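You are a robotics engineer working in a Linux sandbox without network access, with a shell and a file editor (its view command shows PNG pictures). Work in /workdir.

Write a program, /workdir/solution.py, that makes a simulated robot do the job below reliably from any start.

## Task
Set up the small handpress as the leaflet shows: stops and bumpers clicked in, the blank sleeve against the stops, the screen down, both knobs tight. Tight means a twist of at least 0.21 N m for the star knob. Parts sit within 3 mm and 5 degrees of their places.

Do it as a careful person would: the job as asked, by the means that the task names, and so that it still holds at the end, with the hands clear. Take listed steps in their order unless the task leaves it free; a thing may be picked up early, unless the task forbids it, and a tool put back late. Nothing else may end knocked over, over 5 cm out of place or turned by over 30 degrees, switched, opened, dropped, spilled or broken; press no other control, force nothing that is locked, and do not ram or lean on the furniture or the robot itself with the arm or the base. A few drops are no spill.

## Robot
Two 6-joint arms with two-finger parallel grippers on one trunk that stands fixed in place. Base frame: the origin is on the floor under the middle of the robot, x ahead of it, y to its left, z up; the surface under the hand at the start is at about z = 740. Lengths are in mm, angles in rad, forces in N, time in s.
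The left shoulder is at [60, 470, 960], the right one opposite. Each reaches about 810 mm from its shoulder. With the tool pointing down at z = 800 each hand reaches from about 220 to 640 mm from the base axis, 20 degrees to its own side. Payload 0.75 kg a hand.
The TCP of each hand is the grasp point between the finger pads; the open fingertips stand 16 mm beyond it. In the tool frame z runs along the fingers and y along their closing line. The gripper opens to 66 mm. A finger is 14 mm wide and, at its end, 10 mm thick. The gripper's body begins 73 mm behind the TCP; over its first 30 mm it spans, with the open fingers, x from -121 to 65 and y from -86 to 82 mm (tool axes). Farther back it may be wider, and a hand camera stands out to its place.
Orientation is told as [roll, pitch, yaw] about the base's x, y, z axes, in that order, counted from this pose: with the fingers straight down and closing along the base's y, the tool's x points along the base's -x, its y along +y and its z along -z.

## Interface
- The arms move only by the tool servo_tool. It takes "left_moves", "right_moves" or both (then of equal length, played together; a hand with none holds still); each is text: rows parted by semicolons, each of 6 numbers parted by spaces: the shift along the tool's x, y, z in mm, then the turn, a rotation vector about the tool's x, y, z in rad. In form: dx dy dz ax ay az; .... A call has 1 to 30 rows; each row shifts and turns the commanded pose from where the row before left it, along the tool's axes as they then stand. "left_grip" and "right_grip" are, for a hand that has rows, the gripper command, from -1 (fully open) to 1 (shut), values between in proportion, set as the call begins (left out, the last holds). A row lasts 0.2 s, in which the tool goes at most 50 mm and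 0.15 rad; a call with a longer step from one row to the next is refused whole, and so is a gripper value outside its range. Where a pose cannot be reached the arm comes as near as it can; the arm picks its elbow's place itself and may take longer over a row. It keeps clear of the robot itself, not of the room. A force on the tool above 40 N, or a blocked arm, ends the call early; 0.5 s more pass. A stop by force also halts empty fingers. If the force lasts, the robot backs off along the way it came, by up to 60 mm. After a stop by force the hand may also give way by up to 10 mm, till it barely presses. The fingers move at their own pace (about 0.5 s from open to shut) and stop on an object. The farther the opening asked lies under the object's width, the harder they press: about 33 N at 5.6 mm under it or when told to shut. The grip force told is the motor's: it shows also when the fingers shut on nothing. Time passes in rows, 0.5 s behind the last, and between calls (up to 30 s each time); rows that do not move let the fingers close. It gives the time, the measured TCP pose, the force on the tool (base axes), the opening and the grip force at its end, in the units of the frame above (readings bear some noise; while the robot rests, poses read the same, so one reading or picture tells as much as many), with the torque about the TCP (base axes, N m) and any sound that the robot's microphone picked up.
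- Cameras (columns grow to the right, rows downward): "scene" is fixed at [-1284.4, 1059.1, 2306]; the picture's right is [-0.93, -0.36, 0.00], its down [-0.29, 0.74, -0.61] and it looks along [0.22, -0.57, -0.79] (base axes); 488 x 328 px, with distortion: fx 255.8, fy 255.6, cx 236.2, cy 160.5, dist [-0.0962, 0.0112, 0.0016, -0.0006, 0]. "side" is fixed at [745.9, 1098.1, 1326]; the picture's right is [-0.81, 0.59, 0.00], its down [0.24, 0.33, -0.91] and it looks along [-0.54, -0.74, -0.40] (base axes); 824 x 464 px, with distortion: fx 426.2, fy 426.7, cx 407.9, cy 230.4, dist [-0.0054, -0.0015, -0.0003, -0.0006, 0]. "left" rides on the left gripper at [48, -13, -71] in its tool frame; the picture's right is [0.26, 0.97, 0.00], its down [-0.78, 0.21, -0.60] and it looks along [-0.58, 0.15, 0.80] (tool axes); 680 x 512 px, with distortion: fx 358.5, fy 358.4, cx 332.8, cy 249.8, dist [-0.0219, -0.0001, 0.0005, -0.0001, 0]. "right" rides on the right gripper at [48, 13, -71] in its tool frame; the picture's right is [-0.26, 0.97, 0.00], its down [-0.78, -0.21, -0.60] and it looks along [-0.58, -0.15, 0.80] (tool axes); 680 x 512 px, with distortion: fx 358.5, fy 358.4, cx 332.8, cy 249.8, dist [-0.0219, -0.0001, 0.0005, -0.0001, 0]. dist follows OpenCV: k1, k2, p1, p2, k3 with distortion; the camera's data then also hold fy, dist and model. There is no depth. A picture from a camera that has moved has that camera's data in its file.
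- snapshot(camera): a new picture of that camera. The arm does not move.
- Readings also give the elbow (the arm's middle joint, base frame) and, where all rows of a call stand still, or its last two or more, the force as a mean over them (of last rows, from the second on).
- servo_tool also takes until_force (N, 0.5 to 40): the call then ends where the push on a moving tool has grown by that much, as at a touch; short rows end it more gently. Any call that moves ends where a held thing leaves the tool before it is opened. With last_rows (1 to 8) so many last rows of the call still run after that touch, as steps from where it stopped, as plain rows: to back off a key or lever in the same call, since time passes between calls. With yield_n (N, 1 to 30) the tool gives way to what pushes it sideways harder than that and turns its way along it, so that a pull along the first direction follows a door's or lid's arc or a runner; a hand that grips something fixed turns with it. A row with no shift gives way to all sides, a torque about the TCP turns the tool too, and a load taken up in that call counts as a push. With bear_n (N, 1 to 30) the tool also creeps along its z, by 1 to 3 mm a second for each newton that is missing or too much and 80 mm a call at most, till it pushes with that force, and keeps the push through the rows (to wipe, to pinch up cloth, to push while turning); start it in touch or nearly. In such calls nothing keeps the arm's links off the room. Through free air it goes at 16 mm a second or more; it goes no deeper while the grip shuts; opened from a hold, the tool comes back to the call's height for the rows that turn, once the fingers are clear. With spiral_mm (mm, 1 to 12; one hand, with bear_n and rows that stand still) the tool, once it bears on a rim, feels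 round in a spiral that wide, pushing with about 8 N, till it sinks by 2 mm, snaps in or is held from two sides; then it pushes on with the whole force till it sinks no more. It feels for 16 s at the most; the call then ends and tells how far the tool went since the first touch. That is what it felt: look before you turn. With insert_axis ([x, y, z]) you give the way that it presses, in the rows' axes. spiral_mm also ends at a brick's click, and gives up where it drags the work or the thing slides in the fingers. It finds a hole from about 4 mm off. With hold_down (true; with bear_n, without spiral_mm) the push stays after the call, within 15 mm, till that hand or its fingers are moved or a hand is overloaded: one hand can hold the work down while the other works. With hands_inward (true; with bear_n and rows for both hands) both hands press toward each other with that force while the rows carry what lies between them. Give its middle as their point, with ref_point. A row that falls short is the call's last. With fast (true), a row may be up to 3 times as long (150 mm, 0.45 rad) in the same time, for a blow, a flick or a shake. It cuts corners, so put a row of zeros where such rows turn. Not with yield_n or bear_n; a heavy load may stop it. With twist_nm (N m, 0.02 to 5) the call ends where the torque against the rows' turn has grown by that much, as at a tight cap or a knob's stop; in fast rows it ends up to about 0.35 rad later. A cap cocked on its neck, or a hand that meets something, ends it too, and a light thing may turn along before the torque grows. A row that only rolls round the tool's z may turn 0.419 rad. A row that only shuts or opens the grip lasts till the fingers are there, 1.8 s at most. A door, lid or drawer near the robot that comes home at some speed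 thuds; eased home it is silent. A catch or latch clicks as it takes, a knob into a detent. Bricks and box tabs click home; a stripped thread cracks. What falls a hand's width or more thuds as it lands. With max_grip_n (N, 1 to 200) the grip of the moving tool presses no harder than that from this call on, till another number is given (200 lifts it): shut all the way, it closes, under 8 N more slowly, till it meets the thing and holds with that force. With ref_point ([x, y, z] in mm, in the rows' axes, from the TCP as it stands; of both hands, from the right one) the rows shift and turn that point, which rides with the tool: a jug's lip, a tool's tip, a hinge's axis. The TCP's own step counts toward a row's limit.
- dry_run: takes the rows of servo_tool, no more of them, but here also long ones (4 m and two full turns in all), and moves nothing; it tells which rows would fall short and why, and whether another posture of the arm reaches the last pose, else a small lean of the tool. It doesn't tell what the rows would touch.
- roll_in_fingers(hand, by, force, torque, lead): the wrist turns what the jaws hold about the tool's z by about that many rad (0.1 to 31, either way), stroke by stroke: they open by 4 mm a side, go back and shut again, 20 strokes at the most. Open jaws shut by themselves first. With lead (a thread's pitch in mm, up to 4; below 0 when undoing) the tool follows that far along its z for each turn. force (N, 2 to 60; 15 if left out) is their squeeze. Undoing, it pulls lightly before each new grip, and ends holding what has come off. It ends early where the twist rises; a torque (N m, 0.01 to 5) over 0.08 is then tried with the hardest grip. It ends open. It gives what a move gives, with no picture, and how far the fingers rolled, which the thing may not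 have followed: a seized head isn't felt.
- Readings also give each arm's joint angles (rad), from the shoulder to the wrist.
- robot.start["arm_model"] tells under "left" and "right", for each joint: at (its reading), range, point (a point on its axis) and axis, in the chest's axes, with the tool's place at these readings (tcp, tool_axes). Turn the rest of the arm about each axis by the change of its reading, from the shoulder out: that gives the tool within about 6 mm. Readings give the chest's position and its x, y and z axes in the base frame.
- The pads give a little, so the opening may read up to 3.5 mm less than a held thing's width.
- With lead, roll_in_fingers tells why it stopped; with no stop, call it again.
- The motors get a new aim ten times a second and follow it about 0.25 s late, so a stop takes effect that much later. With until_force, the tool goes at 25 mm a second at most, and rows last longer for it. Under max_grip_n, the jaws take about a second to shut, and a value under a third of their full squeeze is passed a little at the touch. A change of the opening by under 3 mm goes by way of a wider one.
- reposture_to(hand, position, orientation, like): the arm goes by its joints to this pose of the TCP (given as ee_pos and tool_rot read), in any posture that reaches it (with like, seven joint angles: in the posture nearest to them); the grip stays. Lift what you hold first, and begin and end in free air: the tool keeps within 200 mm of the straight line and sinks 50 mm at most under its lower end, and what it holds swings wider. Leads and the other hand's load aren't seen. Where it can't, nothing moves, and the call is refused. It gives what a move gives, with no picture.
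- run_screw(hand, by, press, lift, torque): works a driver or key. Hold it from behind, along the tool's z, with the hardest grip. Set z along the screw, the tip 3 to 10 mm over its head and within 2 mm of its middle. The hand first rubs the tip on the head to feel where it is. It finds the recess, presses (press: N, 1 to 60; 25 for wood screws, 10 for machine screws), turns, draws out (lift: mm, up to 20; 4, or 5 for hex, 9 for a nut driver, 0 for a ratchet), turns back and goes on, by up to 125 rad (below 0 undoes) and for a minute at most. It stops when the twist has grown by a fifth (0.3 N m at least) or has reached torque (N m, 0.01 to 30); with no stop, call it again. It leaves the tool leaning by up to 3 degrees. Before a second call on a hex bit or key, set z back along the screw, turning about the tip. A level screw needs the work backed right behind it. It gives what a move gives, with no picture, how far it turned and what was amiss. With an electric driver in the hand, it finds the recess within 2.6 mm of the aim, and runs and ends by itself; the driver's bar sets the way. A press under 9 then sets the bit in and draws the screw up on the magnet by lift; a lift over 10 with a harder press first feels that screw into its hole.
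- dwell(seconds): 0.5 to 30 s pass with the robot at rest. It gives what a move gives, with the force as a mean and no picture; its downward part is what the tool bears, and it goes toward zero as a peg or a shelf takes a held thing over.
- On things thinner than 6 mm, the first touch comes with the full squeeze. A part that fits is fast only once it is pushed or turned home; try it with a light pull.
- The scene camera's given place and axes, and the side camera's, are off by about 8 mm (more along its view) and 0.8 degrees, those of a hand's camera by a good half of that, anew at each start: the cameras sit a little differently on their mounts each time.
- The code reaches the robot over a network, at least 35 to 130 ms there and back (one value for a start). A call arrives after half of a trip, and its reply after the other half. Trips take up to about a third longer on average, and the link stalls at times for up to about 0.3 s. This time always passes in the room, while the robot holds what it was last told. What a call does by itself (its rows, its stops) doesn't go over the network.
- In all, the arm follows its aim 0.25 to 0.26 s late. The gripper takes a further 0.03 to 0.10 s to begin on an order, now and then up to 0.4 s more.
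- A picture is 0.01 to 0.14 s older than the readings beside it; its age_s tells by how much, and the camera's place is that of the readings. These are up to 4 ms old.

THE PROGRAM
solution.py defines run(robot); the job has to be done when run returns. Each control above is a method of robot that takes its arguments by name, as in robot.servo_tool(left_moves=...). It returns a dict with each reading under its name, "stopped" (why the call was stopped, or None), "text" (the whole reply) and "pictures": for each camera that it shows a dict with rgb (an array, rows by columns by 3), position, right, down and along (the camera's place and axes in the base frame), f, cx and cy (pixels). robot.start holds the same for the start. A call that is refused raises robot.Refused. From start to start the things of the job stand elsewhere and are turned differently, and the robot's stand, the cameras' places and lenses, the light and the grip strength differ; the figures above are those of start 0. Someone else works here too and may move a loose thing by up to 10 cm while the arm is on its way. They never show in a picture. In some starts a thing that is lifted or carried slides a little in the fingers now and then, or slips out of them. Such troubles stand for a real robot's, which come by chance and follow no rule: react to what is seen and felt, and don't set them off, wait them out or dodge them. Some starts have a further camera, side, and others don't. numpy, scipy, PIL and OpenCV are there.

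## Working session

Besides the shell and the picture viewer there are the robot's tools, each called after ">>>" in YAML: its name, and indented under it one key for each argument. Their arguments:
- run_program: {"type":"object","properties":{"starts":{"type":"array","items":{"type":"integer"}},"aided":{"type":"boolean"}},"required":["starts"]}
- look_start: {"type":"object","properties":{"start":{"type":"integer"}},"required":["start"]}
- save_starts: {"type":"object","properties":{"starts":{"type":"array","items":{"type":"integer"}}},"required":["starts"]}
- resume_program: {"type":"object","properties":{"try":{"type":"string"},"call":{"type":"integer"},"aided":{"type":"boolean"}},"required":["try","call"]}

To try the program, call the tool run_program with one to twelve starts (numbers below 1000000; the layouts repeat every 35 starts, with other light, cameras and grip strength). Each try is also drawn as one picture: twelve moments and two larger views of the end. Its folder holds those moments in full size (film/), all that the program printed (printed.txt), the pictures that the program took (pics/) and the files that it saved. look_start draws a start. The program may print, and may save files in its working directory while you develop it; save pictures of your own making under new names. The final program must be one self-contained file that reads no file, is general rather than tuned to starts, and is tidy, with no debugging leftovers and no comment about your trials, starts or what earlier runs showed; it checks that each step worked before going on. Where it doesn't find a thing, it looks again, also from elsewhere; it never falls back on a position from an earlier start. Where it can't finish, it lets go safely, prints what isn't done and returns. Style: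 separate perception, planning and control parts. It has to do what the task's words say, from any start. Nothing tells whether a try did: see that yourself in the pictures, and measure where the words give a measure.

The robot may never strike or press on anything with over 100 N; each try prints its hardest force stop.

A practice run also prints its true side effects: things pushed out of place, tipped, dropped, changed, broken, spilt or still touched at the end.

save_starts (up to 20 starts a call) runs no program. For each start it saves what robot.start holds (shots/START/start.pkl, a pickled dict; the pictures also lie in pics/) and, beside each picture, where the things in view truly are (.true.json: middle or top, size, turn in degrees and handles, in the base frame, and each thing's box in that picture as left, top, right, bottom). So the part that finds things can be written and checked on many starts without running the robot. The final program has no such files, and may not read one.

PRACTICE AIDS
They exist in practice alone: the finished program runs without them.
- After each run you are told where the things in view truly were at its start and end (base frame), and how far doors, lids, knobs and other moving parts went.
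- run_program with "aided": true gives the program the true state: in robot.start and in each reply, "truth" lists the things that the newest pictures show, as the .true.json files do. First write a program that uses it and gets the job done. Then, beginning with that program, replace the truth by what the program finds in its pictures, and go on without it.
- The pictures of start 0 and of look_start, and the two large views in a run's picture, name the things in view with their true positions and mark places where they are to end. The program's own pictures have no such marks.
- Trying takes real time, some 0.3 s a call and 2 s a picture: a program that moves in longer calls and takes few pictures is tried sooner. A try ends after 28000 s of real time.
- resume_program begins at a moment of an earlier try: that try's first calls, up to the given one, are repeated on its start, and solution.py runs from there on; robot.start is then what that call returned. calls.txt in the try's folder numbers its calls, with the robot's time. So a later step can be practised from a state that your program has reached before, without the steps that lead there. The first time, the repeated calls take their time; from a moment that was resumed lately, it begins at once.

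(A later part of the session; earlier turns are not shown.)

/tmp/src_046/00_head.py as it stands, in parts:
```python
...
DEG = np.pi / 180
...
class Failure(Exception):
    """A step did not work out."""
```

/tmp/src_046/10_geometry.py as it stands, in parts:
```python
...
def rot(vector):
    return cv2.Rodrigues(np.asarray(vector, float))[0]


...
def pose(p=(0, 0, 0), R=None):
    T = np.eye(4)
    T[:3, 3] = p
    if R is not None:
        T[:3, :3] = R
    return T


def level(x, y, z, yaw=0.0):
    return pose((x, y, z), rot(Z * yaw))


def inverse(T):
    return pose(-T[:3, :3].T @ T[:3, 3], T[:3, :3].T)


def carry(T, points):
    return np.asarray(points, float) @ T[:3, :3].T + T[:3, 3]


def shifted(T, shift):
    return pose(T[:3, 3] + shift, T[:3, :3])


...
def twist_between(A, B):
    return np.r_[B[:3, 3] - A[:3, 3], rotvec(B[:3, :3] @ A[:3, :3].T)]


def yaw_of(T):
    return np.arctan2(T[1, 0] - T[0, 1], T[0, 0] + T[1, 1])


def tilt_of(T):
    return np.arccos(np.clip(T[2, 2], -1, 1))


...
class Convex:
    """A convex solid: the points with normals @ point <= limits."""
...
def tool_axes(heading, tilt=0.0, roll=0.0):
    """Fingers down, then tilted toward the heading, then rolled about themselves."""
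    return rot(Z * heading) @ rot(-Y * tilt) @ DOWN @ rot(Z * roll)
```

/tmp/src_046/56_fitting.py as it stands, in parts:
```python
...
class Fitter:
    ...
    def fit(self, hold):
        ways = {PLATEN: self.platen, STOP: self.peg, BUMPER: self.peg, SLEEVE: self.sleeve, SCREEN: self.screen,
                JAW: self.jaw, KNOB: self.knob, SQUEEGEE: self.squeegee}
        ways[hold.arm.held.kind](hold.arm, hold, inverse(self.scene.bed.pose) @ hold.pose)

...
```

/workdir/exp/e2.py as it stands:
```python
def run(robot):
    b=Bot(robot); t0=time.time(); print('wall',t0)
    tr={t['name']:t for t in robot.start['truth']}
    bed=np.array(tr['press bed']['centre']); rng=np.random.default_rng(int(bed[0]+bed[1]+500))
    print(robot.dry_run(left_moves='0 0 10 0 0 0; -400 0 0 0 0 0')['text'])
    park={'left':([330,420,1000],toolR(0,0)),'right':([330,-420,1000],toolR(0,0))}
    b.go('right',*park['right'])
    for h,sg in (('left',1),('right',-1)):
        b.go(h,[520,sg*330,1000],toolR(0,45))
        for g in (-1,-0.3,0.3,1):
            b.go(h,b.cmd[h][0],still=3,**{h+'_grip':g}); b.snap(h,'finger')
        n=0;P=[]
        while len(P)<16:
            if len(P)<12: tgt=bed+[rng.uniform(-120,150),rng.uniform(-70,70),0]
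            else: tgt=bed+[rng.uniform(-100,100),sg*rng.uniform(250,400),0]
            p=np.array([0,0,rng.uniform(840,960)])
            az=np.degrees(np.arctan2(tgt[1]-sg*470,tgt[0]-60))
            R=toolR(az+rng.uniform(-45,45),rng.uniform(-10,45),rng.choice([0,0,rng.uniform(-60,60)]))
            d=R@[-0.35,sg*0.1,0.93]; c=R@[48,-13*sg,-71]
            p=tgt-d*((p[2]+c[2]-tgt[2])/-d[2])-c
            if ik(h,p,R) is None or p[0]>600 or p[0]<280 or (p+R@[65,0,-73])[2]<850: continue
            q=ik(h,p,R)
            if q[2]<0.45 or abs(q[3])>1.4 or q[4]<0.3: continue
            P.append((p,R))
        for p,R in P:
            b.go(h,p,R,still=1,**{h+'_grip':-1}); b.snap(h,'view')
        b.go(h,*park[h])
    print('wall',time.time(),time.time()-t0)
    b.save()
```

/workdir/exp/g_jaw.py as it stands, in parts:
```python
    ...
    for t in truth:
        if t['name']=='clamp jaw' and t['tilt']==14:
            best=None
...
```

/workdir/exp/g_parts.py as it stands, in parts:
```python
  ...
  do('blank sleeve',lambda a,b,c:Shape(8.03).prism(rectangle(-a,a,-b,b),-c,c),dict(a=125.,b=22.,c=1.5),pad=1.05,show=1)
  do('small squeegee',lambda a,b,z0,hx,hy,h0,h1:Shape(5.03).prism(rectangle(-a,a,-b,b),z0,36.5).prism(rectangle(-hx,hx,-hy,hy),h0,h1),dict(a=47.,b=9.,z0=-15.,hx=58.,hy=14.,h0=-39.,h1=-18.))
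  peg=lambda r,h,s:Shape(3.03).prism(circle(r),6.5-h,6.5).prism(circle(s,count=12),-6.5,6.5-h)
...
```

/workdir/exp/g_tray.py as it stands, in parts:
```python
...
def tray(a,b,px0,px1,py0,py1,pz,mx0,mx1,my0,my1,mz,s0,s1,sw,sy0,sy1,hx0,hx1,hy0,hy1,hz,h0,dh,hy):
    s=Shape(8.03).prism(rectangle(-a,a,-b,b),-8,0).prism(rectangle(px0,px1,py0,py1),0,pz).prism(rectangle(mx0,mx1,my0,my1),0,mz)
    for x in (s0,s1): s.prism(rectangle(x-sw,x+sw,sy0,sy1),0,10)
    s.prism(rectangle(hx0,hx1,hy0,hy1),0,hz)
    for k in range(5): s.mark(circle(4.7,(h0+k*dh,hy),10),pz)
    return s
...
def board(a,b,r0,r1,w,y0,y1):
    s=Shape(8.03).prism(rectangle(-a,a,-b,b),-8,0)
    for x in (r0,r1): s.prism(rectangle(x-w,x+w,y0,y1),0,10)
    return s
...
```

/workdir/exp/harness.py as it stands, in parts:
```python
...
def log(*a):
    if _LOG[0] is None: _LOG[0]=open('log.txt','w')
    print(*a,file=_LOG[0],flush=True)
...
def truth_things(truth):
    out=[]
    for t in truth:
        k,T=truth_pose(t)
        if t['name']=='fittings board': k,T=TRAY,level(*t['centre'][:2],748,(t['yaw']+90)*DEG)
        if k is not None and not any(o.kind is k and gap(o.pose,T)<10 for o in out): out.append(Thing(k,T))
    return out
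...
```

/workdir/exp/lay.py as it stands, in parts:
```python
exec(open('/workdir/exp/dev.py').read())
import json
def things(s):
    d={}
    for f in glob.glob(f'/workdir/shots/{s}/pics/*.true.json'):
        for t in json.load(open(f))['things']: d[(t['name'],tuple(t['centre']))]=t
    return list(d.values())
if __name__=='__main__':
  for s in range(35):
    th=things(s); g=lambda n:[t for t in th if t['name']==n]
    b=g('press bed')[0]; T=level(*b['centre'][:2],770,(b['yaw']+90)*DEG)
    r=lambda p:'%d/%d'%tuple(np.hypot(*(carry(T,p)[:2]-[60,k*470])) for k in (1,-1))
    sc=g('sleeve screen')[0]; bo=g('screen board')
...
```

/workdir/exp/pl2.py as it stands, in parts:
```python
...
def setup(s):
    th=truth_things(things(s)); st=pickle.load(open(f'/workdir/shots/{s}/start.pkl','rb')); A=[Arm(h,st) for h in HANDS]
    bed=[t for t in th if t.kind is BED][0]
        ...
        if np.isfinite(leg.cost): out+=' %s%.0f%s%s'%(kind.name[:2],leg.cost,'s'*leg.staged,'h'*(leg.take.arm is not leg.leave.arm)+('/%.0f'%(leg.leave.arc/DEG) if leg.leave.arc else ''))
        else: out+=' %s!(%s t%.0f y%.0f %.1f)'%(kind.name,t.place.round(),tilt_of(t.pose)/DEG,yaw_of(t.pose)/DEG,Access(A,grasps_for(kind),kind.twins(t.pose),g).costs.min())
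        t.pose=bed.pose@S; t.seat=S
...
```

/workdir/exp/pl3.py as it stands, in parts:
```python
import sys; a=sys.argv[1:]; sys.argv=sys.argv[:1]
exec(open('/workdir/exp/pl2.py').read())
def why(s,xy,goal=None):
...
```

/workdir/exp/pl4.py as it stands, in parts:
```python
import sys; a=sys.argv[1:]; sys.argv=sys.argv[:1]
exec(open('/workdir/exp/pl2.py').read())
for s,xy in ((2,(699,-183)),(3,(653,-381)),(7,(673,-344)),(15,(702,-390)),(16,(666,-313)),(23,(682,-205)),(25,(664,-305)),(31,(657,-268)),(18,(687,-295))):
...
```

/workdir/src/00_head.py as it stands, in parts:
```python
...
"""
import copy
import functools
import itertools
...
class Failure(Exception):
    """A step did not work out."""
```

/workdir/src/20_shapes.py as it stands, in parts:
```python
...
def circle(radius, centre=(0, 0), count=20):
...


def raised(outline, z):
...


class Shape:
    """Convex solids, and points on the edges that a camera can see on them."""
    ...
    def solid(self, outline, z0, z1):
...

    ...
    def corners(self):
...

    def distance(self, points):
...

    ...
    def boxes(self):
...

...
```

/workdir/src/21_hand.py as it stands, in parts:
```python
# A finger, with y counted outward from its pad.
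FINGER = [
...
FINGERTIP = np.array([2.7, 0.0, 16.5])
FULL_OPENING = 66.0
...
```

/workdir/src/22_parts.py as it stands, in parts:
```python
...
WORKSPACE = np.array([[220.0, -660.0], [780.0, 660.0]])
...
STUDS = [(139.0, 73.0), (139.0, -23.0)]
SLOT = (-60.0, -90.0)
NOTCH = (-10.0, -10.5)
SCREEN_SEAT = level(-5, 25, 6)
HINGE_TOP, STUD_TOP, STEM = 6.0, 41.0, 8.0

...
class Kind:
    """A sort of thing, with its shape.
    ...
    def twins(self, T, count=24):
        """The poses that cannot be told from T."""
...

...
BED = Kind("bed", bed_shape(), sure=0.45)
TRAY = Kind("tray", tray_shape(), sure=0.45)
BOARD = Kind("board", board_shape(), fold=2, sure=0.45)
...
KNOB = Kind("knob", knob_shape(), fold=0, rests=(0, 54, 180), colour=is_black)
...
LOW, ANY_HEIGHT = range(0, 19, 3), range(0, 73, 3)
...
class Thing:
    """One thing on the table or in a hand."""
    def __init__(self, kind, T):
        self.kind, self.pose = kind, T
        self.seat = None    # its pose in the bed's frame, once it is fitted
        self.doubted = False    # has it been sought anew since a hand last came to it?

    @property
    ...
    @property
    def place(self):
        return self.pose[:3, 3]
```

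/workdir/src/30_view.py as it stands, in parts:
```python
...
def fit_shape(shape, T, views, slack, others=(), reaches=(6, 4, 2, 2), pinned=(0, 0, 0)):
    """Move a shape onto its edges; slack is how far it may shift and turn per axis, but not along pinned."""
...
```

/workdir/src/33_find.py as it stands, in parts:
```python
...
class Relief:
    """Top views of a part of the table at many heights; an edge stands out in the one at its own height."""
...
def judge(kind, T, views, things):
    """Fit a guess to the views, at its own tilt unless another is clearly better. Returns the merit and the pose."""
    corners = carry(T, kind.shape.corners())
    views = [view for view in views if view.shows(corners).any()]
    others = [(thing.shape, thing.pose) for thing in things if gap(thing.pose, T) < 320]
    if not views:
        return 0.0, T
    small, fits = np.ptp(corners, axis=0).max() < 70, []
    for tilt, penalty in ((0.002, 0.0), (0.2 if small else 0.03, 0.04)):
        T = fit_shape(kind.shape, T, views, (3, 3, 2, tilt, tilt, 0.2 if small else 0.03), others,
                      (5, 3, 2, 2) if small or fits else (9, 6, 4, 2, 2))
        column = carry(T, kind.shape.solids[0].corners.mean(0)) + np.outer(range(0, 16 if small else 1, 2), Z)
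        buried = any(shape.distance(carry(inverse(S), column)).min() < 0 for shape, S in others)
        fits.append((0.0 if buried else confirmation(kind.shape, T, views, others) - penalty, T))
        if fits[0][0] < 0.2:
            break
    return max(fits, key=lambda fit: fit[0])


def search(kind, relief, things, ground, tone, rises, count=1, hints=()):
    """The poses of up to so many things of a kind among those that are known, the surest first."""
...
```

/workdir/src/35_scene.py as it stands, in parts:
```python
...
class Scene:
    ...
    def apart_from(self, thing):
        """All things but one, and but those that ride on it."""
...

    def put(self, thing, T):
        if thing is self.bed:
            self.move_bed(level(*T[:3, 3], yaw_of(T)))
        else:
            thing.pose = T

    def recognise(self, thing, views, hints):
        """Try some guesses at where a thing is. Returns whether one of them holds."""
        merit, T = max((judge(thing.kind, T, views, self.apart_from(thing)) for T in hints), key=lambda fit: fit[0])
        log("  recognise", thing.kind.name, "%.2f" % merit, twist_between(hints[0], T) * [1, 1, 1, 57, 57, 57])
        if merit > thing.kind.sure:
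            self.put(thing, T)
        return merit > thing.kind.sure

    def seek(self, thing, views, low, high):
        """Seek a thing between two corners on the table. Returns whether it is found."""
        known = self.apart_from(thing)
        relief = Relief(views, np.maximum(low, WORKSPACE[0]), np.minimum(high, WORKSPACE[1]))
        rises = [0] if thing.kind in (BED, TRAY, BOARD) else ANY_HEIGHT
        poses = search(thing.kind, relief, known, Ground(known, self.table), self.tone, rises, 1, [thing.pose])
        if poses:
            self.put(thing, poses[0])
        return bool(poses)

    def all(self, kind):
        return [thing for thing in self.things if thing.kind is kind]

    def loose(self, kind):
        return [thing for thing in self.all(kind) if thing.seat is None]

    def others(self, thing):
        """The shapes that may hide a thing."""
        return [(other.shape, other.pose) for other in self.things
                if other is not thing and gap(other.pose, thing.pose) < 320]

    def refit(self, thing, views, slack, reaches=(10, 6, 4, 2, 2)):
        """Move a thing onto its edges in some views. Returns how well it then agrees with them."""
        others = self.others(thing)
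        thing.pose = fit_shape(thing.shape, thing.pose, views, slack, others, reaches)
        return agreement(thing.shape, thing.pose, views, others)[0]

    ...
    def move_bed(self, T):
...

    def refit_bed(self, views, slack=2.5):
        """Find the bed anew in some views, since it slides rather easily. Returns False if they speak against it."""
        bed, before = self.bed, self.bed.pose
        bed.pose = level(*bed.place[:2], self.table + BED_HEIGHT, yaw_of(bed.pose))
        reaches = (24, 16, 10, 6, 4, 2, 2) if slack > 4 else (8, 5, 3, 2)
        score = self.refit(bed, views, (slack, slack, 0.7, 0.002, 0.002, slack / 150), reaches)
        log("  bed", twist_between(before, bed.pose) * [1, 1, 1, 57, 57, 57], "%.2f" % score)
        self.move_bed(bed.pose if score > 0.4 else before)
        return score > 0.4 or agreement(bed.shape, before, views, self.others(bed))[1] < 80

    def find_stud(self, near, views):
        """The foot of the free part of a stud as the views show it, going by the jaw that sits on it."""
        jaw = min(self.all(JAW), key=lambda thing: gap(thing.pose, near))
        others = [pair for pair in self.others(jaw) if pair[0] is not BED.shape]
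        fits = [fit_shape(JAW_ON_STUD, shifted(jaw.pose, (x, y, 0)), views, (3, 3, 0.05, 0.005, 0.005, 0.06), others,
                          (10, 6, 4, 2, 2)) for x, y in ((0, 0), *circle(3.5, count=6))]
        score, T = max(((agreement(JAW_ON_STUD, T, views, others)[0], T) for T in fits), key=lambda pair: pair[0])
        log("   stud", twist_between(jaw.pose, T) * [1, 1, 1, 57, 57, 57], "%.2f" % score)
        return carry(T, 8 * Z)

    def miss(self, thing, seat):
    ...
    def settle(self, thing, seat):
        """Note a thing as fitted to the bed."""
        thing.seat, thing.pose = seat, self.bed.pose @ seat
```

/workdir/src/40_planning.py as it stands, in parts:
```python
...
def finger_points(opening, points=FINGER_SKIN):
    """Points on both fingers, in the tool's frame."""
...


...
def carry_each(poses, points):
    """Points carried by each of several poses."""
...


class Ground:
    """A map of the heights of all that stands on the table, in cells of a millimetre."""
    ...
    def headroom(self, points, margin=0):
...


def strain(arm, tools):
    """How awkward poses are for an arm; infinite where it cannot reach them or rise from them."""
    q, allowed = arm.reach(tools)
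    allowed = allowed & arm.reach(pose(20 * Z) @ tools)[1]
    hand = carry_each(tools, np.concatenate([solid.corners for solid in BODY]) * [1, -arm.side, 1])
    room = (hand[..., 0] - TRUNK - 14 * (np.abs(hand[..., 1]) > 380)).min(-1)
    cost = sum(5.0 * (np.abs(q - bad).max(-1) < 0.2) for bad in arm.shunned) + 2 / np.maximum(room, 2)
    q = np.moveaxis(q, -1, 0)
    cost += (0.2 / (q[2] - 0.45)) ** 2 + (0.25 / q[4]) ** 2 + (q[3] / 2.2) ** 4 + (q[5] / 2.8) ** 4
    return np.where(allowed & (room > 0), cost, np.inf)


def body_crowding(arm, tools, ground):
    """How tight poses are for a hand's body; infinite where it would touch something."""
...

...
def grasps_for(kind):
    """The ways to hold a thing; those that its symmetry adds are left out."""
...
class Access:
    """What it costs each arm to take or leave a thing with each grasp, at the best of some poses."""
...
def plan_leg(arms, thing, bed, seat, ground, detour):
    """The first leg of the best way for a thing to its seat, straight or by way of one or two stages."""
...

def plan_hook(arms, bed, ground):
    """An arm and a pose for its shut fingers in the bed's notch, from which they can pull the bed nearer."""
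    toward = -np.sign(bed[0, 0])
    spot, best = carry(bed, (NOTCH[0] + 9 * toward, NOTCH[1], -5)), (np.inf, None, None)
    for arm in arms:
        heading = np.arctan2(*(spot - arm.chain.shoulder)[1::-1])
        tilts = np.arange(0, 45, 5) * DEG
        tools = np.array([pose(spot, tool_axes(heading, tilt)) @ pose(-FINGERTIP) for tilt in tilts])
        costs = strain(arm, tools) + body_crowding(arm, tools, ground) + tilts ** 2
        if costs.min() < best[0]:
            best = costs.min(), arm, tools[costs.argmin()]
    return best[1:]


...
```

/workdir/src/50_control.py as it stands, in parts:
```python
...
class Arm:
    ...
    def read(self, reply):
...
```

```bash
cd /workdir; python3 - <<'E'
def sub(f,a,b,n=1):
    s=open(f).read(); assert s.count(a)>=1,(f,a); assert n!=1 or s.count(a)==1,(f,a,s.count(a)); open(f,'w').write(s.replace(a,b))

sub('src/00_head.py','import copy\n','import contextlib\nimport copy\n')
sub('src/00_head.py','''    """A step did not work out."""
''','''    """A step did not work out."""


TROUBLES = (Failure, ValueError, cv2.error)     # the last two come of pictures that show too little
''')

# shapes
sub('src/20_shapes.py','''# A finger, with y counted outward from its pad.''','''def assembly(parts):
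    """One shape made of several, each at its pose."""
    whole = Shape(None)
    for shape, T in parts:
        edges = shape.edges @ T[:3, :3].T
        edges[:, 0] += T[:3, 3]
        whole.edges, whole.sharp = np.r_[whole.edges, edges], np.r_[whole.sharp, shape.sharp]
        whole.solids += [Convex(carry(T, solid.corners)) for solid in shape.solids]
    return whole


# A finger, with y counted outward from its pad.''')
sub('src/22_parts.py','''        self.doubted = False    # has it been sought anew since a hand last came to it?
''','''        self.home = T[:3, 3]    # where it was at first
        self.fresh = False      # has it just been sought anew, after a doubt?
''')
sub('src/22_parts.py','''        self.seat = None    # its pose''','''        self.seat = None        # its pose''')
sub('src/22_parts.py','''    def place(self):
        return self.pose[:3, 3]
''','''    def place(self):
        return self.pose[:3, 3]

    def carries(self, other):
        """Does another thing lie over this board?"""
        low, high = self.shape.boxes[:, 0].min(0), self.shape.boxes[:, 1].max(0)
        place = carry(inverse(self.pose), other.place)
        return np.all((low[:2] < place[:2]) & (place[:2] < high[:2]))
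''')

# find
sub('src/33_find.py','''        column = carry(T, kind.shape.solids[0].corners.mean(0)) + np.outer(range(0, 16 if small else 1, 2), Z)
        buried = any(shape.distance(carry(inverse(S), column)).min() < 0 for shape, S in others)
''','''        column = carry(T, kind.shape.solids[0].corners.mean(0)) + np.outer(range(0, 16 if small else 1, 2), Z)
        buried = sum(any(shape.distance(carry(inverse(S), column + aside)).min() < 0 for shape, S in others)
                     for aside in raised(circle(4, count=4), 0)) > 2
''')

# scene
s=open('src/35_scene.py').read()
a=s.index('    def recognise('); b=s.index('    def all(')
s=s[:a]+'''    def looks(self, thing):
        """The kind of a thing; the bed's takes in the parts that are fitted to it."""
        if thing is not self.bed:
            return thing.kind
        fitted = [(other.shape, other.seat) for other in self.things if other.seat is not None]
        return Kind(BED.name, assembly([(BED.shape, np.eye(4)), *fitted]), sure=BED.sure)

    def recognise(self, thing, views, hints):
        """Try some guesses at where a thing is. Returns whether one of them holds."""
        kind = self.looks(thing)
        if kind is KNOB:
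            hints = [T @ level(0, 0, 0, yaw * DEG) for T in hints for yaw in (0, 20, 40)]
        merit, T = max((judge(kind, T, views, self.apart_from(thing)) for T in hints), key=lambda fit: fit[0])
        log("  recognise", thing.kind.name, "%.2f" % merit, twist_between(hints[0], T) * [1, 1, 1, 57, 57, 57])
        if merit > kind.sure:
            self.put(thing, T)
        return merit > kind.sure

    def seek(self, thing, views, low, high, hints):
        """Seek a thing between two corners on the table. Returns whether it is found."""
        known = self.apart_from(thing)
        relief = Relief(views, np.maximum(low, WORKSPACE[0]), np.minimum(high, WORKSPACE[1]))
        rises = [0] if thing.kind in (BED, TRAY, BOARD) else ANY_HEIGHT
        poses = search(self.looks(thing), relief, known, Ground(known, self.table), self.tone, rises, 1, hints)
        if poses:
            self.put(thing, poses[0])
        return bool(poses)

'''+s[b:]
s=s.replace('''        if thing is self.bed:
            self.move_bed(level(*T[:3, 3], yaw_of(T)))
        else:
            thing.pose = T
''','''        """Note where a thing is; the bed and the tray take along what lies on them."""
        if thing is self.bed:
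            self.move_bed(level(*T[:3, 3], yaw_of(T)))
        elif thing.kind is TRAY:
            change = level(*T[:2, 3], thing.place[2], yaw_of(T)) @ inverse(thing.pose)
            for other in list(filter(thing.carries, self.things)):
                other.pose = change @ other.pose
        else:
            thing.pose = T
''')
s=s.replace('''    def find_stud(self, near, views):
        """The foot of the free part of a stud as the views show it, going by the jaw that sits on it."""
''','''    def anchor(self, view):
        """Correct the pose of a view, so that it shows the bed just where that is taken to be."""
        bed = self.bed
        seen = fit_shape(bed.shape, bed.pose, [view], (1, 1, 1, 0.003, 0.003, 0.004), self.others(bed), (4, 2, 2))
        log("   anchor", twist_between(bed.pose, seen) * [1, 1, 1, 57, 57, 57])
        view.pose = bed.pose @ inverse(seen) @ view.pose

    def find_stud(self, near, views):
        """The foot of the free part of a stud, going by the jaw that sits on it, and how well the views agree."""
''').replace('''        return carry(T, 8 * Z)
''','''        return carry(T, 8 * Z), score
''').replace('''    def refit_bed(self, views, slack=2.5):''','''    def refit_bed(self, views):''').replace('''        reaches = (24, 16, 10, 6, 4, 2, 2) if slack > 4 else (8, 5, 3, 2)
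        score = self.refit(bed, views, (slack, slack, 0.7, 0.002, 0.002, slack / 150), reaches)
''','''        score = self.refit(bed, views, (2.5, 2.5, 0.7, 0.002, 0.002, 0.017), (8, 5, 3, 2))
''').rstrip()+'\n'
open('src/35_scene.py','w').write(s)

# planning
sub('src/40_planning.py','heading = np.arctan2(*(spot - arm.chain.shoulder)[1::-1])','heading = heading_to(arm, spot)',3)
sub('src/40_planning.py','''def strain(arm, tools):''','''def heading_to(arm, spot):
    return np.arctan2(*(spot - arm.chain.shoulder)[1::-1])


def strain(arm, tools):''')
s=open('src/40_planning.py').read()
a=s.index('def plan_hook(')
s=s[:a]+'''def plan_set_aside(arm, bed, ground):
    """A pose of the tool at which the held thing is back where it came from, or else on a free spot of the bed."""
    tools = [] if arm.source is None else [arm.source @ inverse(arm.grasp), arm.source @ arm.style.tool]
    tools = np.array(tools + [pose(spot, tool_axes(heading_to(arm, spot), tilt * DEG))
                              for tilt in (15, 35) for spot in carry(bed, raised(SPARE_SPOTS, 20))])
    points = np.r_[carry(arm.grasp, arm.held.shape.edges[:, 0]), finger_points(min(arm.opening + 8, FULL_OPENING))]
    tools[:, 2, 3] += 0.5 - ground.headroom(carry_each(tools, points))
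    costs = strain(arm, tools) + body_crowding(arm, tools, ground) + 3 * np.arange(len(tools))
    if not np.isfinite(costs.min()):
        raise Failure(f"there is no place to put the {arm.held.kind.name} down")
    return tools[costs.argmin()]


# ----------------------------------------------------------------------------
# Planning: making room, pressing and looking
# ----------------------------------------------------------------------------

STUD_REACH = 665.0      # how far from a shoulder a knob is easy to turn
LEEWAY = 41.0           # how far the bed or the tray may end from where it stood


def free_way(board, way, ground):
    """How far the bed or the tray may slide along a direction, over a ground without it and what it carries."""
    edges = board.shape.edges
    front = raised(carry(board.pose, edges[edges[:, 3] @ board.pose[:3, :3].T @ way > 0.2, 0])[:, :2], ground.table + 3)
    lengths = np.arange(150.0)
    astray = np.linalg.norm((board.place - board.home + lengths[:, None] * way)[:, :2], axis=1)
    barred = (astray > LEEWAY) & (np.gradient(astray) > 0)
    barred |= ground.headroom(front + (lengths[:, None, None] + 9) * way) < 0
    return max(np.r_[barred, True].argmax() - 1, 0)


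def plan_pull(arms, bed, ground):
    """How far to pull the bed toward the robot, where its studs lie too far away."""
    shoulders = np.array([arm.chain.shoulder for arm in arms])
    spans, most = carry(bed.pose, raised(STUDS, 0))[:, None] - shoulders, free_way(bed, -X, ground)
    return next((way for way in range(most)
                 if np.linalg.norm((spans - way * X)[..., :2], axis=2).min(1).max() < STUD_REACH), most)


def grasp_cost(arms, kind, T, ground):
    grasps = grasps_for(kind)
    return (Access(arms, grasps, kind.twins(T), ground, 1.0).costs + [grasp.cost for grasp in grasps]).min()


def plan_tray_shift(arms, thing, tray, things, table):
    """A shift of the tray after which a thing on it or beside it can be grasped; None if there is none."""
    ground, best = Ground([other for other in things if not tray.carries(other)], table), (np.inf, None)
    for angle in np.array([0, 25, -25, 50, -50, 90, -90]) * DEG:
        way = rot(Z * angle) @ -X
        shift = way * free_way(tray, way, ground)
        if np.linalg.norm(shift) > 10:
            moved = {other: Thing(other.kind, shifted(other.pose, shift * tray.carries(other))) for other in things}
            cost = grasp_cost(arms, thing.kind, moved.pop(thing).pose, Ground(moved.values(), table)) + abs(angle)
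            best = min(best, (cost, shift), key=lambda option: option[0])
    return best[1]


def plan_push(arms, thing, ground):
    """An arm, a pose of its shut fingertips beside a thing, and a shift that takes it where it is easier to grasp."""
    outline, fingers, options = carry(thing.pose, thing.shape.edges[:, 0]), finger_points(0), []
    floor, middle = outline[:, 2].min(), outline.mean(0)
    for way, length in itertools.product(raised(circle(1, count=12), 0), (25, 50)):
        stages = np.linspace(0, length, 6)[:, None, None] * way
        swept = ground.headroom(outline + stages[1:])
        if swept.min() < -2.5 or np.any(middle[:2] + length * way[:2] < WORKSPACE[0] + 55):
            continue
        merit = min(grasp_cost(arms, thing.kind, shifted(thing.pose, length * way), ground), 15) + length / 25
        for arm in arms:
            tools = np.array([pose(middle, tool_axes(heading_to(arm, middle) + aside, tilt, roll)) @ pose(-FINGERTIP)
                              for aside in (0, 0.5, -0.5) for tilt in np.arange(0, 71, 10) * DEG for roll in (0, 1.57)])
            points = carry_each(tools, fingers)
            points[..., 2] += floor + 2.5 - points[..., 2].min(1, keepdims=True)
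            ahead = np.where(points[..., 2] < outline[:, 2].max() + 2, points @ way, -np.inf).max(1)
            tools[:, :3, 3] += np.outer((outline @ way).min() - 3 - ahead, way)
            tools[:, 2, 3] += floor + 2.5 - carry_each(tools, fingers)[..., 2].min(1)
            costs = merit + np.max([strain(arm, poses) + body_crowding(arm, poses, ground)
                                    + np.where(ground.headroom(carry_each(poses, fingers), 1) > 0.5, 0, np.inf)
                                    for poses in (pose(stage[0]) @ tools for stage in stages)], 0)
            options.append((costs.min(), arm, tools[costs.argmin()], (length + 3) * way))
    cost, *push = min(options, key=lambda option: option[0], default=[np.inf])
    if not np.isfinite(cost):
        raise Failure(f"the {thing.kind.name} lies where no hand can get at it")
    return push


'''+s[a:]
open('src/40_planning.py','w').write(s)
sub('src/22_parts.py','''NOTCH = (-10.0, -10.5)
''','''NOTCH = (-10.0, -10.5)
SPARE_SPOTS = [(50.0, -85.0), (-148.0, -88.0)]
''')
s=open('exp/pl2.py').read()
s=s.replace("""        else: out+=' %s!(""","""        elif 1:
            tr=[o for o in th if o.kind is TRAY][0]; sh=plan_tray_shift(A,t,tr,th,740.)
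            out+=' %s![%s t%.0f]'%(kind.name,t.place.round(),tilt_of(t.pose)/DEG)
            if sh is not None:
                out+='tray%s'%sh[:2].round()
                for o in list(filter(tr.carries,th)): o.pose=shifted(o.pose,sh)
                leg=plan_leg(A,t,bed.pose,S,Ground([o for o in th if o is not t],740.),2); out+='%.0f'%leg.cost
            try:
                t1=time.time(); a,T,w=plan_push(A,t,g); out+=' push%s %.0f %.0fs'%(w[:2].round(),grasp_cost(A,kind,shifted(t.pose,w),g),time.time()-t1)
            except Failure: out+=' nopush'
        else: out+=' %s!(""")
open('exp/pl2.py','w').write(s)
E
export OMP_NUM_THREADS=1 OPENBLAS_NUM_THREADS=1; (python3 exp/pl2.py 0 2 3 7 15 16 > v/p0.txt 2>&1 & python3 exp/pl2.py 18 22 23 25 26 31 > v/p1.txt 2>&1; wait); cat v/p0.txt v/p1.txt | sed 's/  */ /g'; tail -3 v/a.txt
```

```text
0: pl1 st2 st1 stop!([ 390. -233. 755.] t48 y74 inf) bu1 bu1 sl2 sc0 ja4s ja7s kn4s kn2/60 sq0 9s
2: pl0 st1 st2 st2 bu2 bu3 sl4s sc0 ja5s jaw!([ 699. -183. 746.] t28 y133 inf) kn4s kn4/60 sq1 9s
3: pl1 st3 st4h ? bu1 bu2 sl1 sc1 ja5s jaw!([ 653. -381. 748.] t0 y-47 inf) kn3/60 kn2/60 sq0 7s
7: pl1 st2 st2 ? bu1 bu1 sl1 sc1 ja5s jaw!([ 673. -344. 743.] t14 y111 inf) kn3/60 kn2/60 sq0 5s
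15: pl1 st2 st1 st1 bu6 bumper!([ 568. -274. 756.] t56 y-156 inf) sl1 sc1 ja8s jaw!([ 702. -390. 748.] t0 y22 inf) kn5s kn2/60 sq1 8s
16: pl1 st2 st2 st4 bu1 bu1 sl2 sc1 ja4s jaw!([ 666. -313. 743.] t14 y22 inf) kn4s kn2/60 sq0 8s
18: pl3 st1 st2 st9sh bu2 bu8s sl2 sc3 ja1 ja1 kn1/60 kn1/60 squeegee!([ 687. -295. 751.] t0 y-90 inf) 7s
22: pl1 st1 st1 st1 bu1 bumper!([ 566. -285. 758.] t90 y-152 inf) sl1 sc1 ja4s ja8s kn3/60 kn2/60 sq0 9s
23: pl0 st1 stop!([ 320. -111. 755.] t48 y-170 inf) stop!([ 442. -123. 755.] t48 y-139 inf) bu2 bu1 sl3s sc0 ja3s jaw!([ 682. -205. 743.] t14 y-146 inf) kn3/60 kn4s sq1 8s
25: pl1 st2 st1 st1 bu2 bu4h sl2 sc0 ja4s jaw!([ 664. -305. 743.] t14 y-16 inf) kn4s kn2/60 sq0 9s
26: pl1 st2 st1 st1 bu1 bumper!([ 520. -255. 756.] t56 y-80 inf) sl2 sc0 ja3s ja7s kn4s kn2/60 sq0 10s
31: pl0 st2 st1 st4h bu2 ? sl4s sc0 ja4s jaw!([ 657. -268. 748.] t0 y-44 inf) kn3s kn3/60 sq1 8s
046_17 [] | bed 86 14 scr 94 pla 79 13 sle 77 24 squ 62 25 tra 68 54 boa 86 00 kno 78 75 25 jaw 75 69 40 sto 72 70 68 26 bum 82 73 50 71s
046_23 [] | bed 87 12 scr 91 pla 78 20 sle 84 33 squ 60 26 tra 71 boa 87 25 kno 86 85 26 jaw 76 72 39 sto 75 75 66 13 bum 83 76 38 79s
008_8 [] | bed 86 scr 89 pla 75 sle 83 41 squ 62 18 tra 71 49 boa 77 kno 84 82 28 jaw 84 83 23 sto 72 67 63 34 bum 72 72 26 95sTraceback (most recent call last):
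  File "<stdin>", line 13, in <module>
  File "<stdin>", line 2, in sub
AssertionError: ('src/20_shapes.py', '# A finger, with y counted outward from its pad.')
```

```bash
cd /tmp/bash_jobs.$UID/; ls -t | head -3; d=$(ls -t | sed -n 2p); ls -la $d; head -12 /workdir/src/00_head.py
```

```text
c87999c41b99
cd577a085de9
total 24
drwxr-xr-x 2 agent agent 4096 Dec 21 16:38 .
drwxr-xr-x 4 agent agent 4096 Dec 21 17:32 ..
-rw-r--r-- 1 agent agent    5 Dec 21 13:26 pid
-rw-r--r-- 1 agent agent    4 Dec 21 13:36 rc
-rw-r--r-- 1 agent agent    0 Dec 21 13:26 stderr
-rw-r--r-- 1 agent agent  100 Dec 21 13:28 stdout
-rw-r--r-- 1 agent agent  312 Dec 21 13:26 waiter
"""Set up the sleeve handpress in the order of its leaflet.

Parts of this file: geometry and kinematics, models of the things, perception,
planning, control, and the steps of the job. Lengths are in mm, angles in rad,
and poses are 4 x 4 matrices in the base frame unless a name says otherwise.
"""
import contextlib
import copy
import functools
import itertools

import cv2
```

```bash
cd /workdir; cat > ed.py <<'E'
import glob
def F(k): return glob.glob('/workdir/src/%s_*.py'%k)[0] if isinstance(k,int) else k
def sub(k,a,b,n=1):
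    f=F(k); s=open(f).read()
    if s.count(a)!=n: print('MISS',f,s.count(a),repr(a[:70])); return
    open(f,'w').write(s.replace(a,b))
def between(k,a,b,new):
    f=F(k); s=open(f).read()
    if a not in s or (b and b not in s[s.index(a):]): print('MISS',f,repr(a),repr(b)); return
    i=s.index(a); j=s.index(b,i) if b else len(s)
    open(f,'w').write(s[:i]+new+s[j:])
E
python3 - <<'E'
from ed import *
sub(21,'''# A finger, with y counted outward from its pad.''','''def assembly(parts):
    """One shape made of several, each at its pose."""
    whole = Shape(None)
    for shape, T in parts:
        edges = shape.edges @ T[:3, :3].T
        edges[:, 0] += T[:3, 3]
        whole.edges, whole.sharp = np.r_[whole.edges, edges], np.r_[whole.sharp, shape.sharp]
        whole.solids += [Convex(carry(T, solid.corners)) for solid in shape.solids]
    return whole


# A finger, with y counted outward from its pad.''')
sub(22,'''        self.doubted = False    # has it been sought anew since a hand last came to it?
''','''        self.home = T[:3, 3]    # where it was at first
        self.fresh = False      # has it just been sought anew, after a doubt?
''')
sub(22,'''        self.seat = None    # its pose''','''        self.seat = None        # its pose''')
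sub(22,'''        return self.pose[:3, 3]
''','''        return self.pose[:3, 3]

    def carries(self, other):
        """Does another thing lie over this board?"""
        low, high = self.shape.boxes[:, 0].min(0), self.shape.boxes[:, 1].max(0)
        place = carry(inverse(self.pose), other.place)
        return np.all((low[:2] < place[:2]) & (place[:2] < high[:2]))
''')
sub(22,'''NOTCH = (-10.0, -10.5)
''','''NOTCH = (-10.0, -10.5)
SPARE_SPOTS = [(50.0, -85.0), (-148.0, -88.0)]
''')
sub(33,'''        buried = any(shape.distance(carry(inverse(S), column)).min() < 0 for shape, S in others)
''','''        buried = sum(any(shape.distance(carry(inverse(S), column + aside)).min() < 0 for shape, S in others)
                     for aside in raised(circle(4, count=4), 0)) > 2
''')
between(35,'    def put(','    def all(','''    def put(self, thing, T):
        """Note where a thing is; the bed and the tray take along what lies on them."""
        if thing is self.bed:
            self.move_bed(level(*T[:3, 3], yaw_of(T)))
        elif thing.kind is TRAY:
            change = level(*T[:2, 3], thing.place[2], yaw_of(T)) @ inverse(thing.pose)
            for other in list(filter(thing.carries, self.things)):
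                other.pose = change @ other.pose
        else:
            thing.pose = T

    def looks(self, thing):
        """The kind of a thing; the bed's takes in the parts that are fitted to it."""
        if thing is not self.bed:
            return thing.kind
        fitted = [(other.shape, other.seat) for other in self.things if other.seat is not None]
        return Kind(BED.name, assembly([(BED.shape, np.eye(4)), *fitted]), sure=BED.sure)

    def recognise(self, thing, views, hints):
        """Try some guesses at where a thing is. Returns whether one of them holds."""
        kind = self.looks(thing)
        if kind is KNOB:
            hints = [T @ level(0, 0, 0, yaw * DEG) for T in hints for yaw in (0, 20, 40)]
        merit, T = max((judge(kind, T, views, self.apart_from(thing)) for T in hints), key=lambda fit: fit[0])
        log("  recognise", thing.kind.name, "%.2f" % merit, twist_between(hints[0], T) * [1, 1, 1, 57, 57, 57])
        if merit > kind.sure:
            self.put(thing, T)
        return merit > kind.sure

    def seek(self, thing, views, low, high, hints):
        """Seek a thing between two corners on the table. Returns whether it is found."""
        known = self.apart_from(thing)
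        relief = Relief(views, np.maximum(low, WORKSPACE[0]), np.minimum(high, WORKSPACE[1]))
        rises = [0] if thing.kind in (BED, TRAY, BOARD) else ANY_HEIGHT
        poses = search(self.looks(thing), relief, known, Ground(known, self.table), self.tone, rises, 1, hints)
        if poses:
            self.put(thing, poses[0])
        return bool(poses)

''')
sub(35,'''    def find_stud(self, near, views):
        """The foot of the free part of a stud as the views show it, going by the jaw that sits on it."""
''','''    def anchor(self, view):
        """Correct the pose of a view, so that it shows the bed just where that is taken to be."""
        bed = self.bed
        seen = fit_shape(bed.shape, bed.pose, [view], (1, 1, 1, 0.003, 0.003, 0.004), self.others(bed), (4, 2, 2))
        log("   anchor", twist_between(bed.pose, seen) * [1, 1, 1, 57, 57, 57])
        view.pose = bed.pose @ inverse(seen) @ view.pose

    def find_stud(self, near, views):
        """The foot of the free part of a stud, going by the jaw that sits on it, and how well the views agree."""
''')
sub(35,'        return carry(T, 8 * Z)\n','        return carry(T, 8 * Z), score\n')
sub(35,'refit_bed(self, views, slack=2.5)','refit_bed(self, views)')
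between(35,'        reaches = (24, 16','        log("  bed"','''        score = self.refit(bed, views, (2.5, 2.5, 0.7, 0.002, 0.002, 0.017), (8, 5, 3, 2))
''')
sub(35,'self.bed.pose @ seat\n\n\n','self.bed.pose @ seat\n')
sub(40,'heading = np.arctan2(*(spot - arm.chain.shoulder)[1::-1])','heading = heading_to(arm, spot)',3)
sub(40,'''def strain(arm, tools):''','''def heading_to(arm, spot):
    return np.arctan2(*(spot - arm.chain.shoulder)[1::-1])


def strain(arm, tools):''')
sub(40,'def plan_hook(','''def plan_set_aside(arm, bed, ground):
    """A pose of the tool at which the held thing is back where it came from, or else on a free spot of the bed."""
    tools = [] if arm.source is None else [arm.source @ inverse(arm.grasp), arm.source @ arm.style.tool]
    tools = np.array(tools + [pose(spot, tool_axes(heading_to(arm, spot), tilt * DEG))
                              for tilt in (15, 35) for spot in carry(bed, raised(SPARE_SPOTS, 20))])
    points = np.r_[carry(arm.grasp, arm.held.shape.edges[:, 0]), finger_points(min(arm.opening + 8, FULL_OPENING))]
    tools[:, 2, 3] += 0.5 - ground.headroom(carry_each(tools, points))
    costs = strain(arm, tools) + body_crowding(arm, tools, ground) + 3 * np.arange(len(tools))
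    if not np.isfinite(costs.min()):
        raise Failure(f"there is no place to put the {arm.held.kind.name} down")
    return tools[costs.argmin()]


# ----------------------------------------------------------------------------
# Planning: making room, pressing and looking
# ----------------------------------------------------------------------------

STUD_REACH = 665.0      # how far from a shoulder a knob is easy to turn
LEEWAY = 41.0           # how far the bed or the tray may end from where it stood


def free_way(board, way, ground):
    """How far the bed or the tray may slide along a direction, over a ground without it and what it carries."""
    edges = board.shape.edges
    front = raised(carry(board.pose, edges[edges[:, 3] @ board.pose[:3, :3].T @ way > 0.2, 0])[:, :2], ground.table + 3)
    lengths = np.arange(150.0)
    astray = np.linalg.norm((board.place - board.home + lengths[:, None] * way)[:, :2], axis=1)
    barred = (astray > LEEWAY) & (np.gradient(astray) > 0)
    barred |= ground.headroom(front + (lengths[:, None, None] + 9) * way) < 0
    return max(np.r_[barred, True].argmax() - 1, 0)


def plan_pull(arms, bed, ground):
    """How far to pull the bed toward the robot, where its studs lie too far away."""
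    shoulders = np.array([arm.chain.shoulder for arm in arms])
    spans, most = carry(bed.pose, raised(STUDS, 0))[:, None] - shoulders, free_way(bed, -X, ground)
    return next((way for way in range(most)
                 if np.linalg.norm((spans - way * X)[..., :2], axis=2).min(1).max() < STUD_REACH), most)


def grasp_cost(arms, kind, T, ground):
    grasps = grasps_for(kind)
    return (Access(arms, grasps, kind.twins(T), ground, 1.0).costs + [grasp.cost for grasp in grasps]).min()


def plan_tray_shift(arms, thing, tray, things, table):
    """A shift of the tray after which a thing on it or beside it can be grasped; None if there is none."""
    ground, best = Ground([other for other in things if not tray.carries(other)], table), (np.inf, None)
    for angle in np.array([0, 25, -25, 50, -50, 90, -90]) * DEG:
        way = rot(Z * angle) @ -X
        shift = way * free_way(tray, way, ground)
        if np.linalg.norm(shift) > 10:
            moved = {other: Thing(other.kind, shifted(other.pose, shift * tray.carries(other))) for other in things}
            cost = grasp_cost(arms, thing.kind, moved.pop(thing).pose, Ground(moved.values(), table)) + abs(angle)
            best = min(best, (cost, shift), key=lambda option: option[0])
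    return best[1]


def plan_push(arms, thing, ground):
    """An arm, a pose of its shut fingertips beside a thing, and a shift that takes it where it is easier to grasp."""
    outline, fingers, options = carry(thing.pose, thing.shape.edges[:, 0]), finger_points(0), []
    floor, middle = outline[:, 2].min(), outline.mean(0)
    for way, length in itertools.product(raised(circle(1, count=12), 0), (25, 50)):
        stages = np.linspace(0, length, 6)[:, None, None] * way
        if ground.headroom(outline + stages[1:]).min() < -2.5 or middle[0] + length * way[0] < WORKSPACE[0, 0] + 55:
            continue
        merit = min(grasp_cost(arms, thing.kind, shifted(thing.pose, length * way), ground), 15) + length / 25
        for arm in arms:
            tools = np.array([pose(middle, tool_axes(heading_to(arm, middle) + aside, tilt, roll)) @ pose(-FINGERTIP)
                              for aside in (0, 0.5, -0.5) for tilt in np.arange(0, 71, 10) * DEG for roll in (0, 1.57)])
            tools[:, 2, 3] += floor + 2.5 - carry_each(tools, fingers)[..., 2].min(1)
            points = carry_each(tools, fingers)
            ahead = np.where(points[..., 2] < outline[:, 2].max() + 2, points @ way, -np.inf).max(1)
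            tools[:, :3, 3] += np.outer((outline @ way).min() - 3 - ahead, way)
            costs = merit + np.max([strain(arm, poses) + body_crowding(arm, poses, ground)
                                    + np.where(ground.headroom(carry_each(poses, fingers), 1) > 0.5, 0, np.inf)
                                    for poses in (pose(stage[0]) @ tools for stage in stages)], 0)
            options.append((costs.min(), arm, tools[costs.argmin()], (length + 3) * way))
    cost, *push = min(options, key=lambda option: option[0], default=[np.inf])
    if not np.isfinite(cost):
        raise Failure(f"the {thing.kind.name} lies where no hand can get at it")
    return push


def plan_hook(''')
sub('exp/pl2.py',"""        else: out+=' %s!(""","""        elif 1:
            tr=[o for o in th if o.kind is TRAY][0]; sh=plan_tray_shift(A,t,tr,th,740.)
            out+=' %s![%s t%.0f]'%(kind.name,t.place.round(),tilt_of(t.pose)/DEG)
            try:
                t1=time.time(); a,T,w=plan_push(A,t,g); out+=' push%s %.0f %.0fs'%(w[:2].round(),grasp_cost(A,kind,shifted(t.pose,w),g),time.time()-t1)
            except Failure: out+=' nopush'
            if sh is not None:
                out+=' tray%s'%sh[:2].round()
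                for o in list(filter(tr.carries,th)): o.pose=shifted(o.pose,sh)
                leg=plan_leg(A,t,bed.pose,S,Ground([o for o in th if o is not t],740.),2); out+='%.0f'%leg.cost
        else: out+=' %s!(""")
E
export OMP_NUM_THREADS=1 OPENBLAS_NUM_THREADS=1; (python3 exp/pl2.py 0 2 3 7 15 16 > v/p0.txt 2>&1 & python3 exp/pl2.py 18 22 23 25 26 31 > v/p1.txt 2>&1; wait); cat v/p0.txt v/p1.txt | sed 's/  */ /g'; tail -1 v/a.txt
```

```text
0: pl1 st2 st1 stop![[ 390. -233. 755.] t48] push[-14. -24.] 3 0s bu1 bu1 sl2 sc0 ja4s ja7s kn4s kn2/60 sq0 6s
2: pl0 st1 st2 st2 bu2 bu3 sl4s sc0 ja5s jaw![[ 699. -183. 746.] t28] nopush kn4s kn4/60 sq1 7s
3: pl1 st3 st4h ? bu1 bu2 sl1 sc1 ja5s jaw![[ 653. -381. 748.] t0] nopush tray[-37. 17.]4 kn3/60 kn2/60 sq0 7s
7: pl1 st2 st2 ? bu1 bu1 sl1 sc1 ja5s jaw![[ 673. -344. 743.] t14] nopush tray[-41. 0.]12 kn3/60 kn2/60 sq0 5s
15: pl1 st2 st1 st1 bu6 bumper![[ 568. -274. 756.] t56] push[53. 0.] 2 1s sl1 sc1 ja8s jaw![[ 702. -390. 748.] t0] nopush tray[-41. 0.]5 kn5s kn2/60 sq0 9s
16: pl1 st2 st2 st4 bu1 bu1 sl2 sc1 ja4s jaw![[ 666. -313. 743.] t14] push[ 0. 28.] inf 1s tray[-41. 0.]4 kn4s kn2/60 sq0 6s
18: pl3 st1 st2 st9sh bu2 bu8s sl2 sc3 ja1 ja1 kn1/60 kn1/60 squeegee![[ 687. -295. 751.] t0] nopush tray[-41. 0.]inf 6s
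22: pl1 st1 st1 st1 bu1 bumper![[ 566. -285. 758.] t90] push[-27. -46.] 5 0s tray[ -0. -41.]4 sl1 sc1 ja4s ja8s kn3/60 kn2/60 sq0 6s
23: pl0 st1 stop![[ 320. -111. 755.] t48] push[ 0. 53.] 0 0s stop![[ 442. -123. 755.] t48] nopush bu2 bu1 sl3s sc0 ja3s jaw![[ 682. -205. 743.] t14] nopush tray[-41. 0.]5 kn2/60 kn4s sq1 10s
25: pl1 st2 st1 st1 bu2 bu4h sl2 sc0 ja4s jaw![[ 664. -305. 743.] t14] push[ 0. 28.] inf 1s tray[-41. 0.]4 kn4s kn2/60 sq0 7s
26: pl1 st2 st1 st1 bu1 bumper![[ 520. -255. 756.] t56] push[28. 0.] inf 1s sl2 sc0 ja3s ja7s kn4s kn2/60 sq0 7s
31: pl0 st2 st1 st4h bu2 ? sl4s sc0 ja4s jaw![[ 657. -268. 748.] t0] nopush tray[-41. 0.]10 kn3s kn3/60 sq0 8s
039_5 [] | bed 83 scr 93 pla 77 sle 85 34 squ 62 20 tra 72 boa 84 28 kno 84 83 28 jaw 75 71 37 sto 73 70 69 38 bum 86 79 25 90s
```

```bash
cd /workdir; cat > exp/pl3.py <<'E'
import sys; A_=sys.argv[1:]; sys.argv=sys.argv[:1]
exec(open('/workdir/exp/pl2.py').read())
ims=[]
for s in map(int,A_):
    th,A,bed=setup(s); g=Ground(th,740.); h=g.maps[0].reshape(g.SIZE)[100:680,150:950]
    im=cv2.applyColorMap(np.clip((h-740)*6,0,255).astype(np.uint8),cv2.COLORMAP_TURBO)[::-1,::-1].copy(); cv2.putText(im,str(s),(10,40),0,1.2,(255,255,255),2); ims.append(im)
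    print(s,[(t['name'],t['centre'],t.get('yaw'),t.get('tilt')) for t in things(s) if t['name'] in('clamp jaw','small squeegee','fittings board','press bed')])
cv2.imwrite('v/a.png',np.vstack([np.hstack(ims[i:i+2]) for i in range(0,len(ims),2)]))
E
python3 exp/pl3.py 2 18 23 26
```

```text
2 [('press bed', [522.0, 100.0, 761.0], -90.0, 0), ('clamp jaw', [477.0, -184.0, 752.0], -7.0, 14), ('clamp jaw', [697.0, -181.0, 748.0], 43.0, 28), ('small squeegee', [631.0, -210.0, 787.0], -92.0, 0), ('fittings board', [506.0, -221.0, 754.0], -92.0, 0)]
18 [('press bed', [545.0, 3.0, 761.0], 90.0, 0), ('clamp jaw', [573.0, -255.0, 759.0], 38.0, 7), ('clamp jaw', [607.0, -477.0, 744.0], -16.0, 14), ('small squeegee', [687.0, -295.0, 787.0], -90.0, 0), ('fittings board', [562.0, -310.0, 754.0], -90.0, 0)]
23 [('press bed', [472.0, 100.0, 761.0], -90.0, 0), ('clamp jaw', [339.0, -237.0, 752.0], 107.0, 14), ('clamp jaw', [679.0, -207.0, 744.0], 124.0, 14), ('small squeegee', [603.0, -197.0, 787.0], -89.0, 0)]
26 [('press bed', [472.0, 0.0, 761.0], -90.0, 0), ('clamp jaw', [474.0, -368.0, 760.0], 77.0, 0), ('clamp jaw', [644.0, -307.0, 748.0], -147.0, 0), ('small squeegee', [573.0, -329.0, 787.0], -94.0, 0), ('fittings board', [448.0, -334.0, 754.0], -94.0, 0)]
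```

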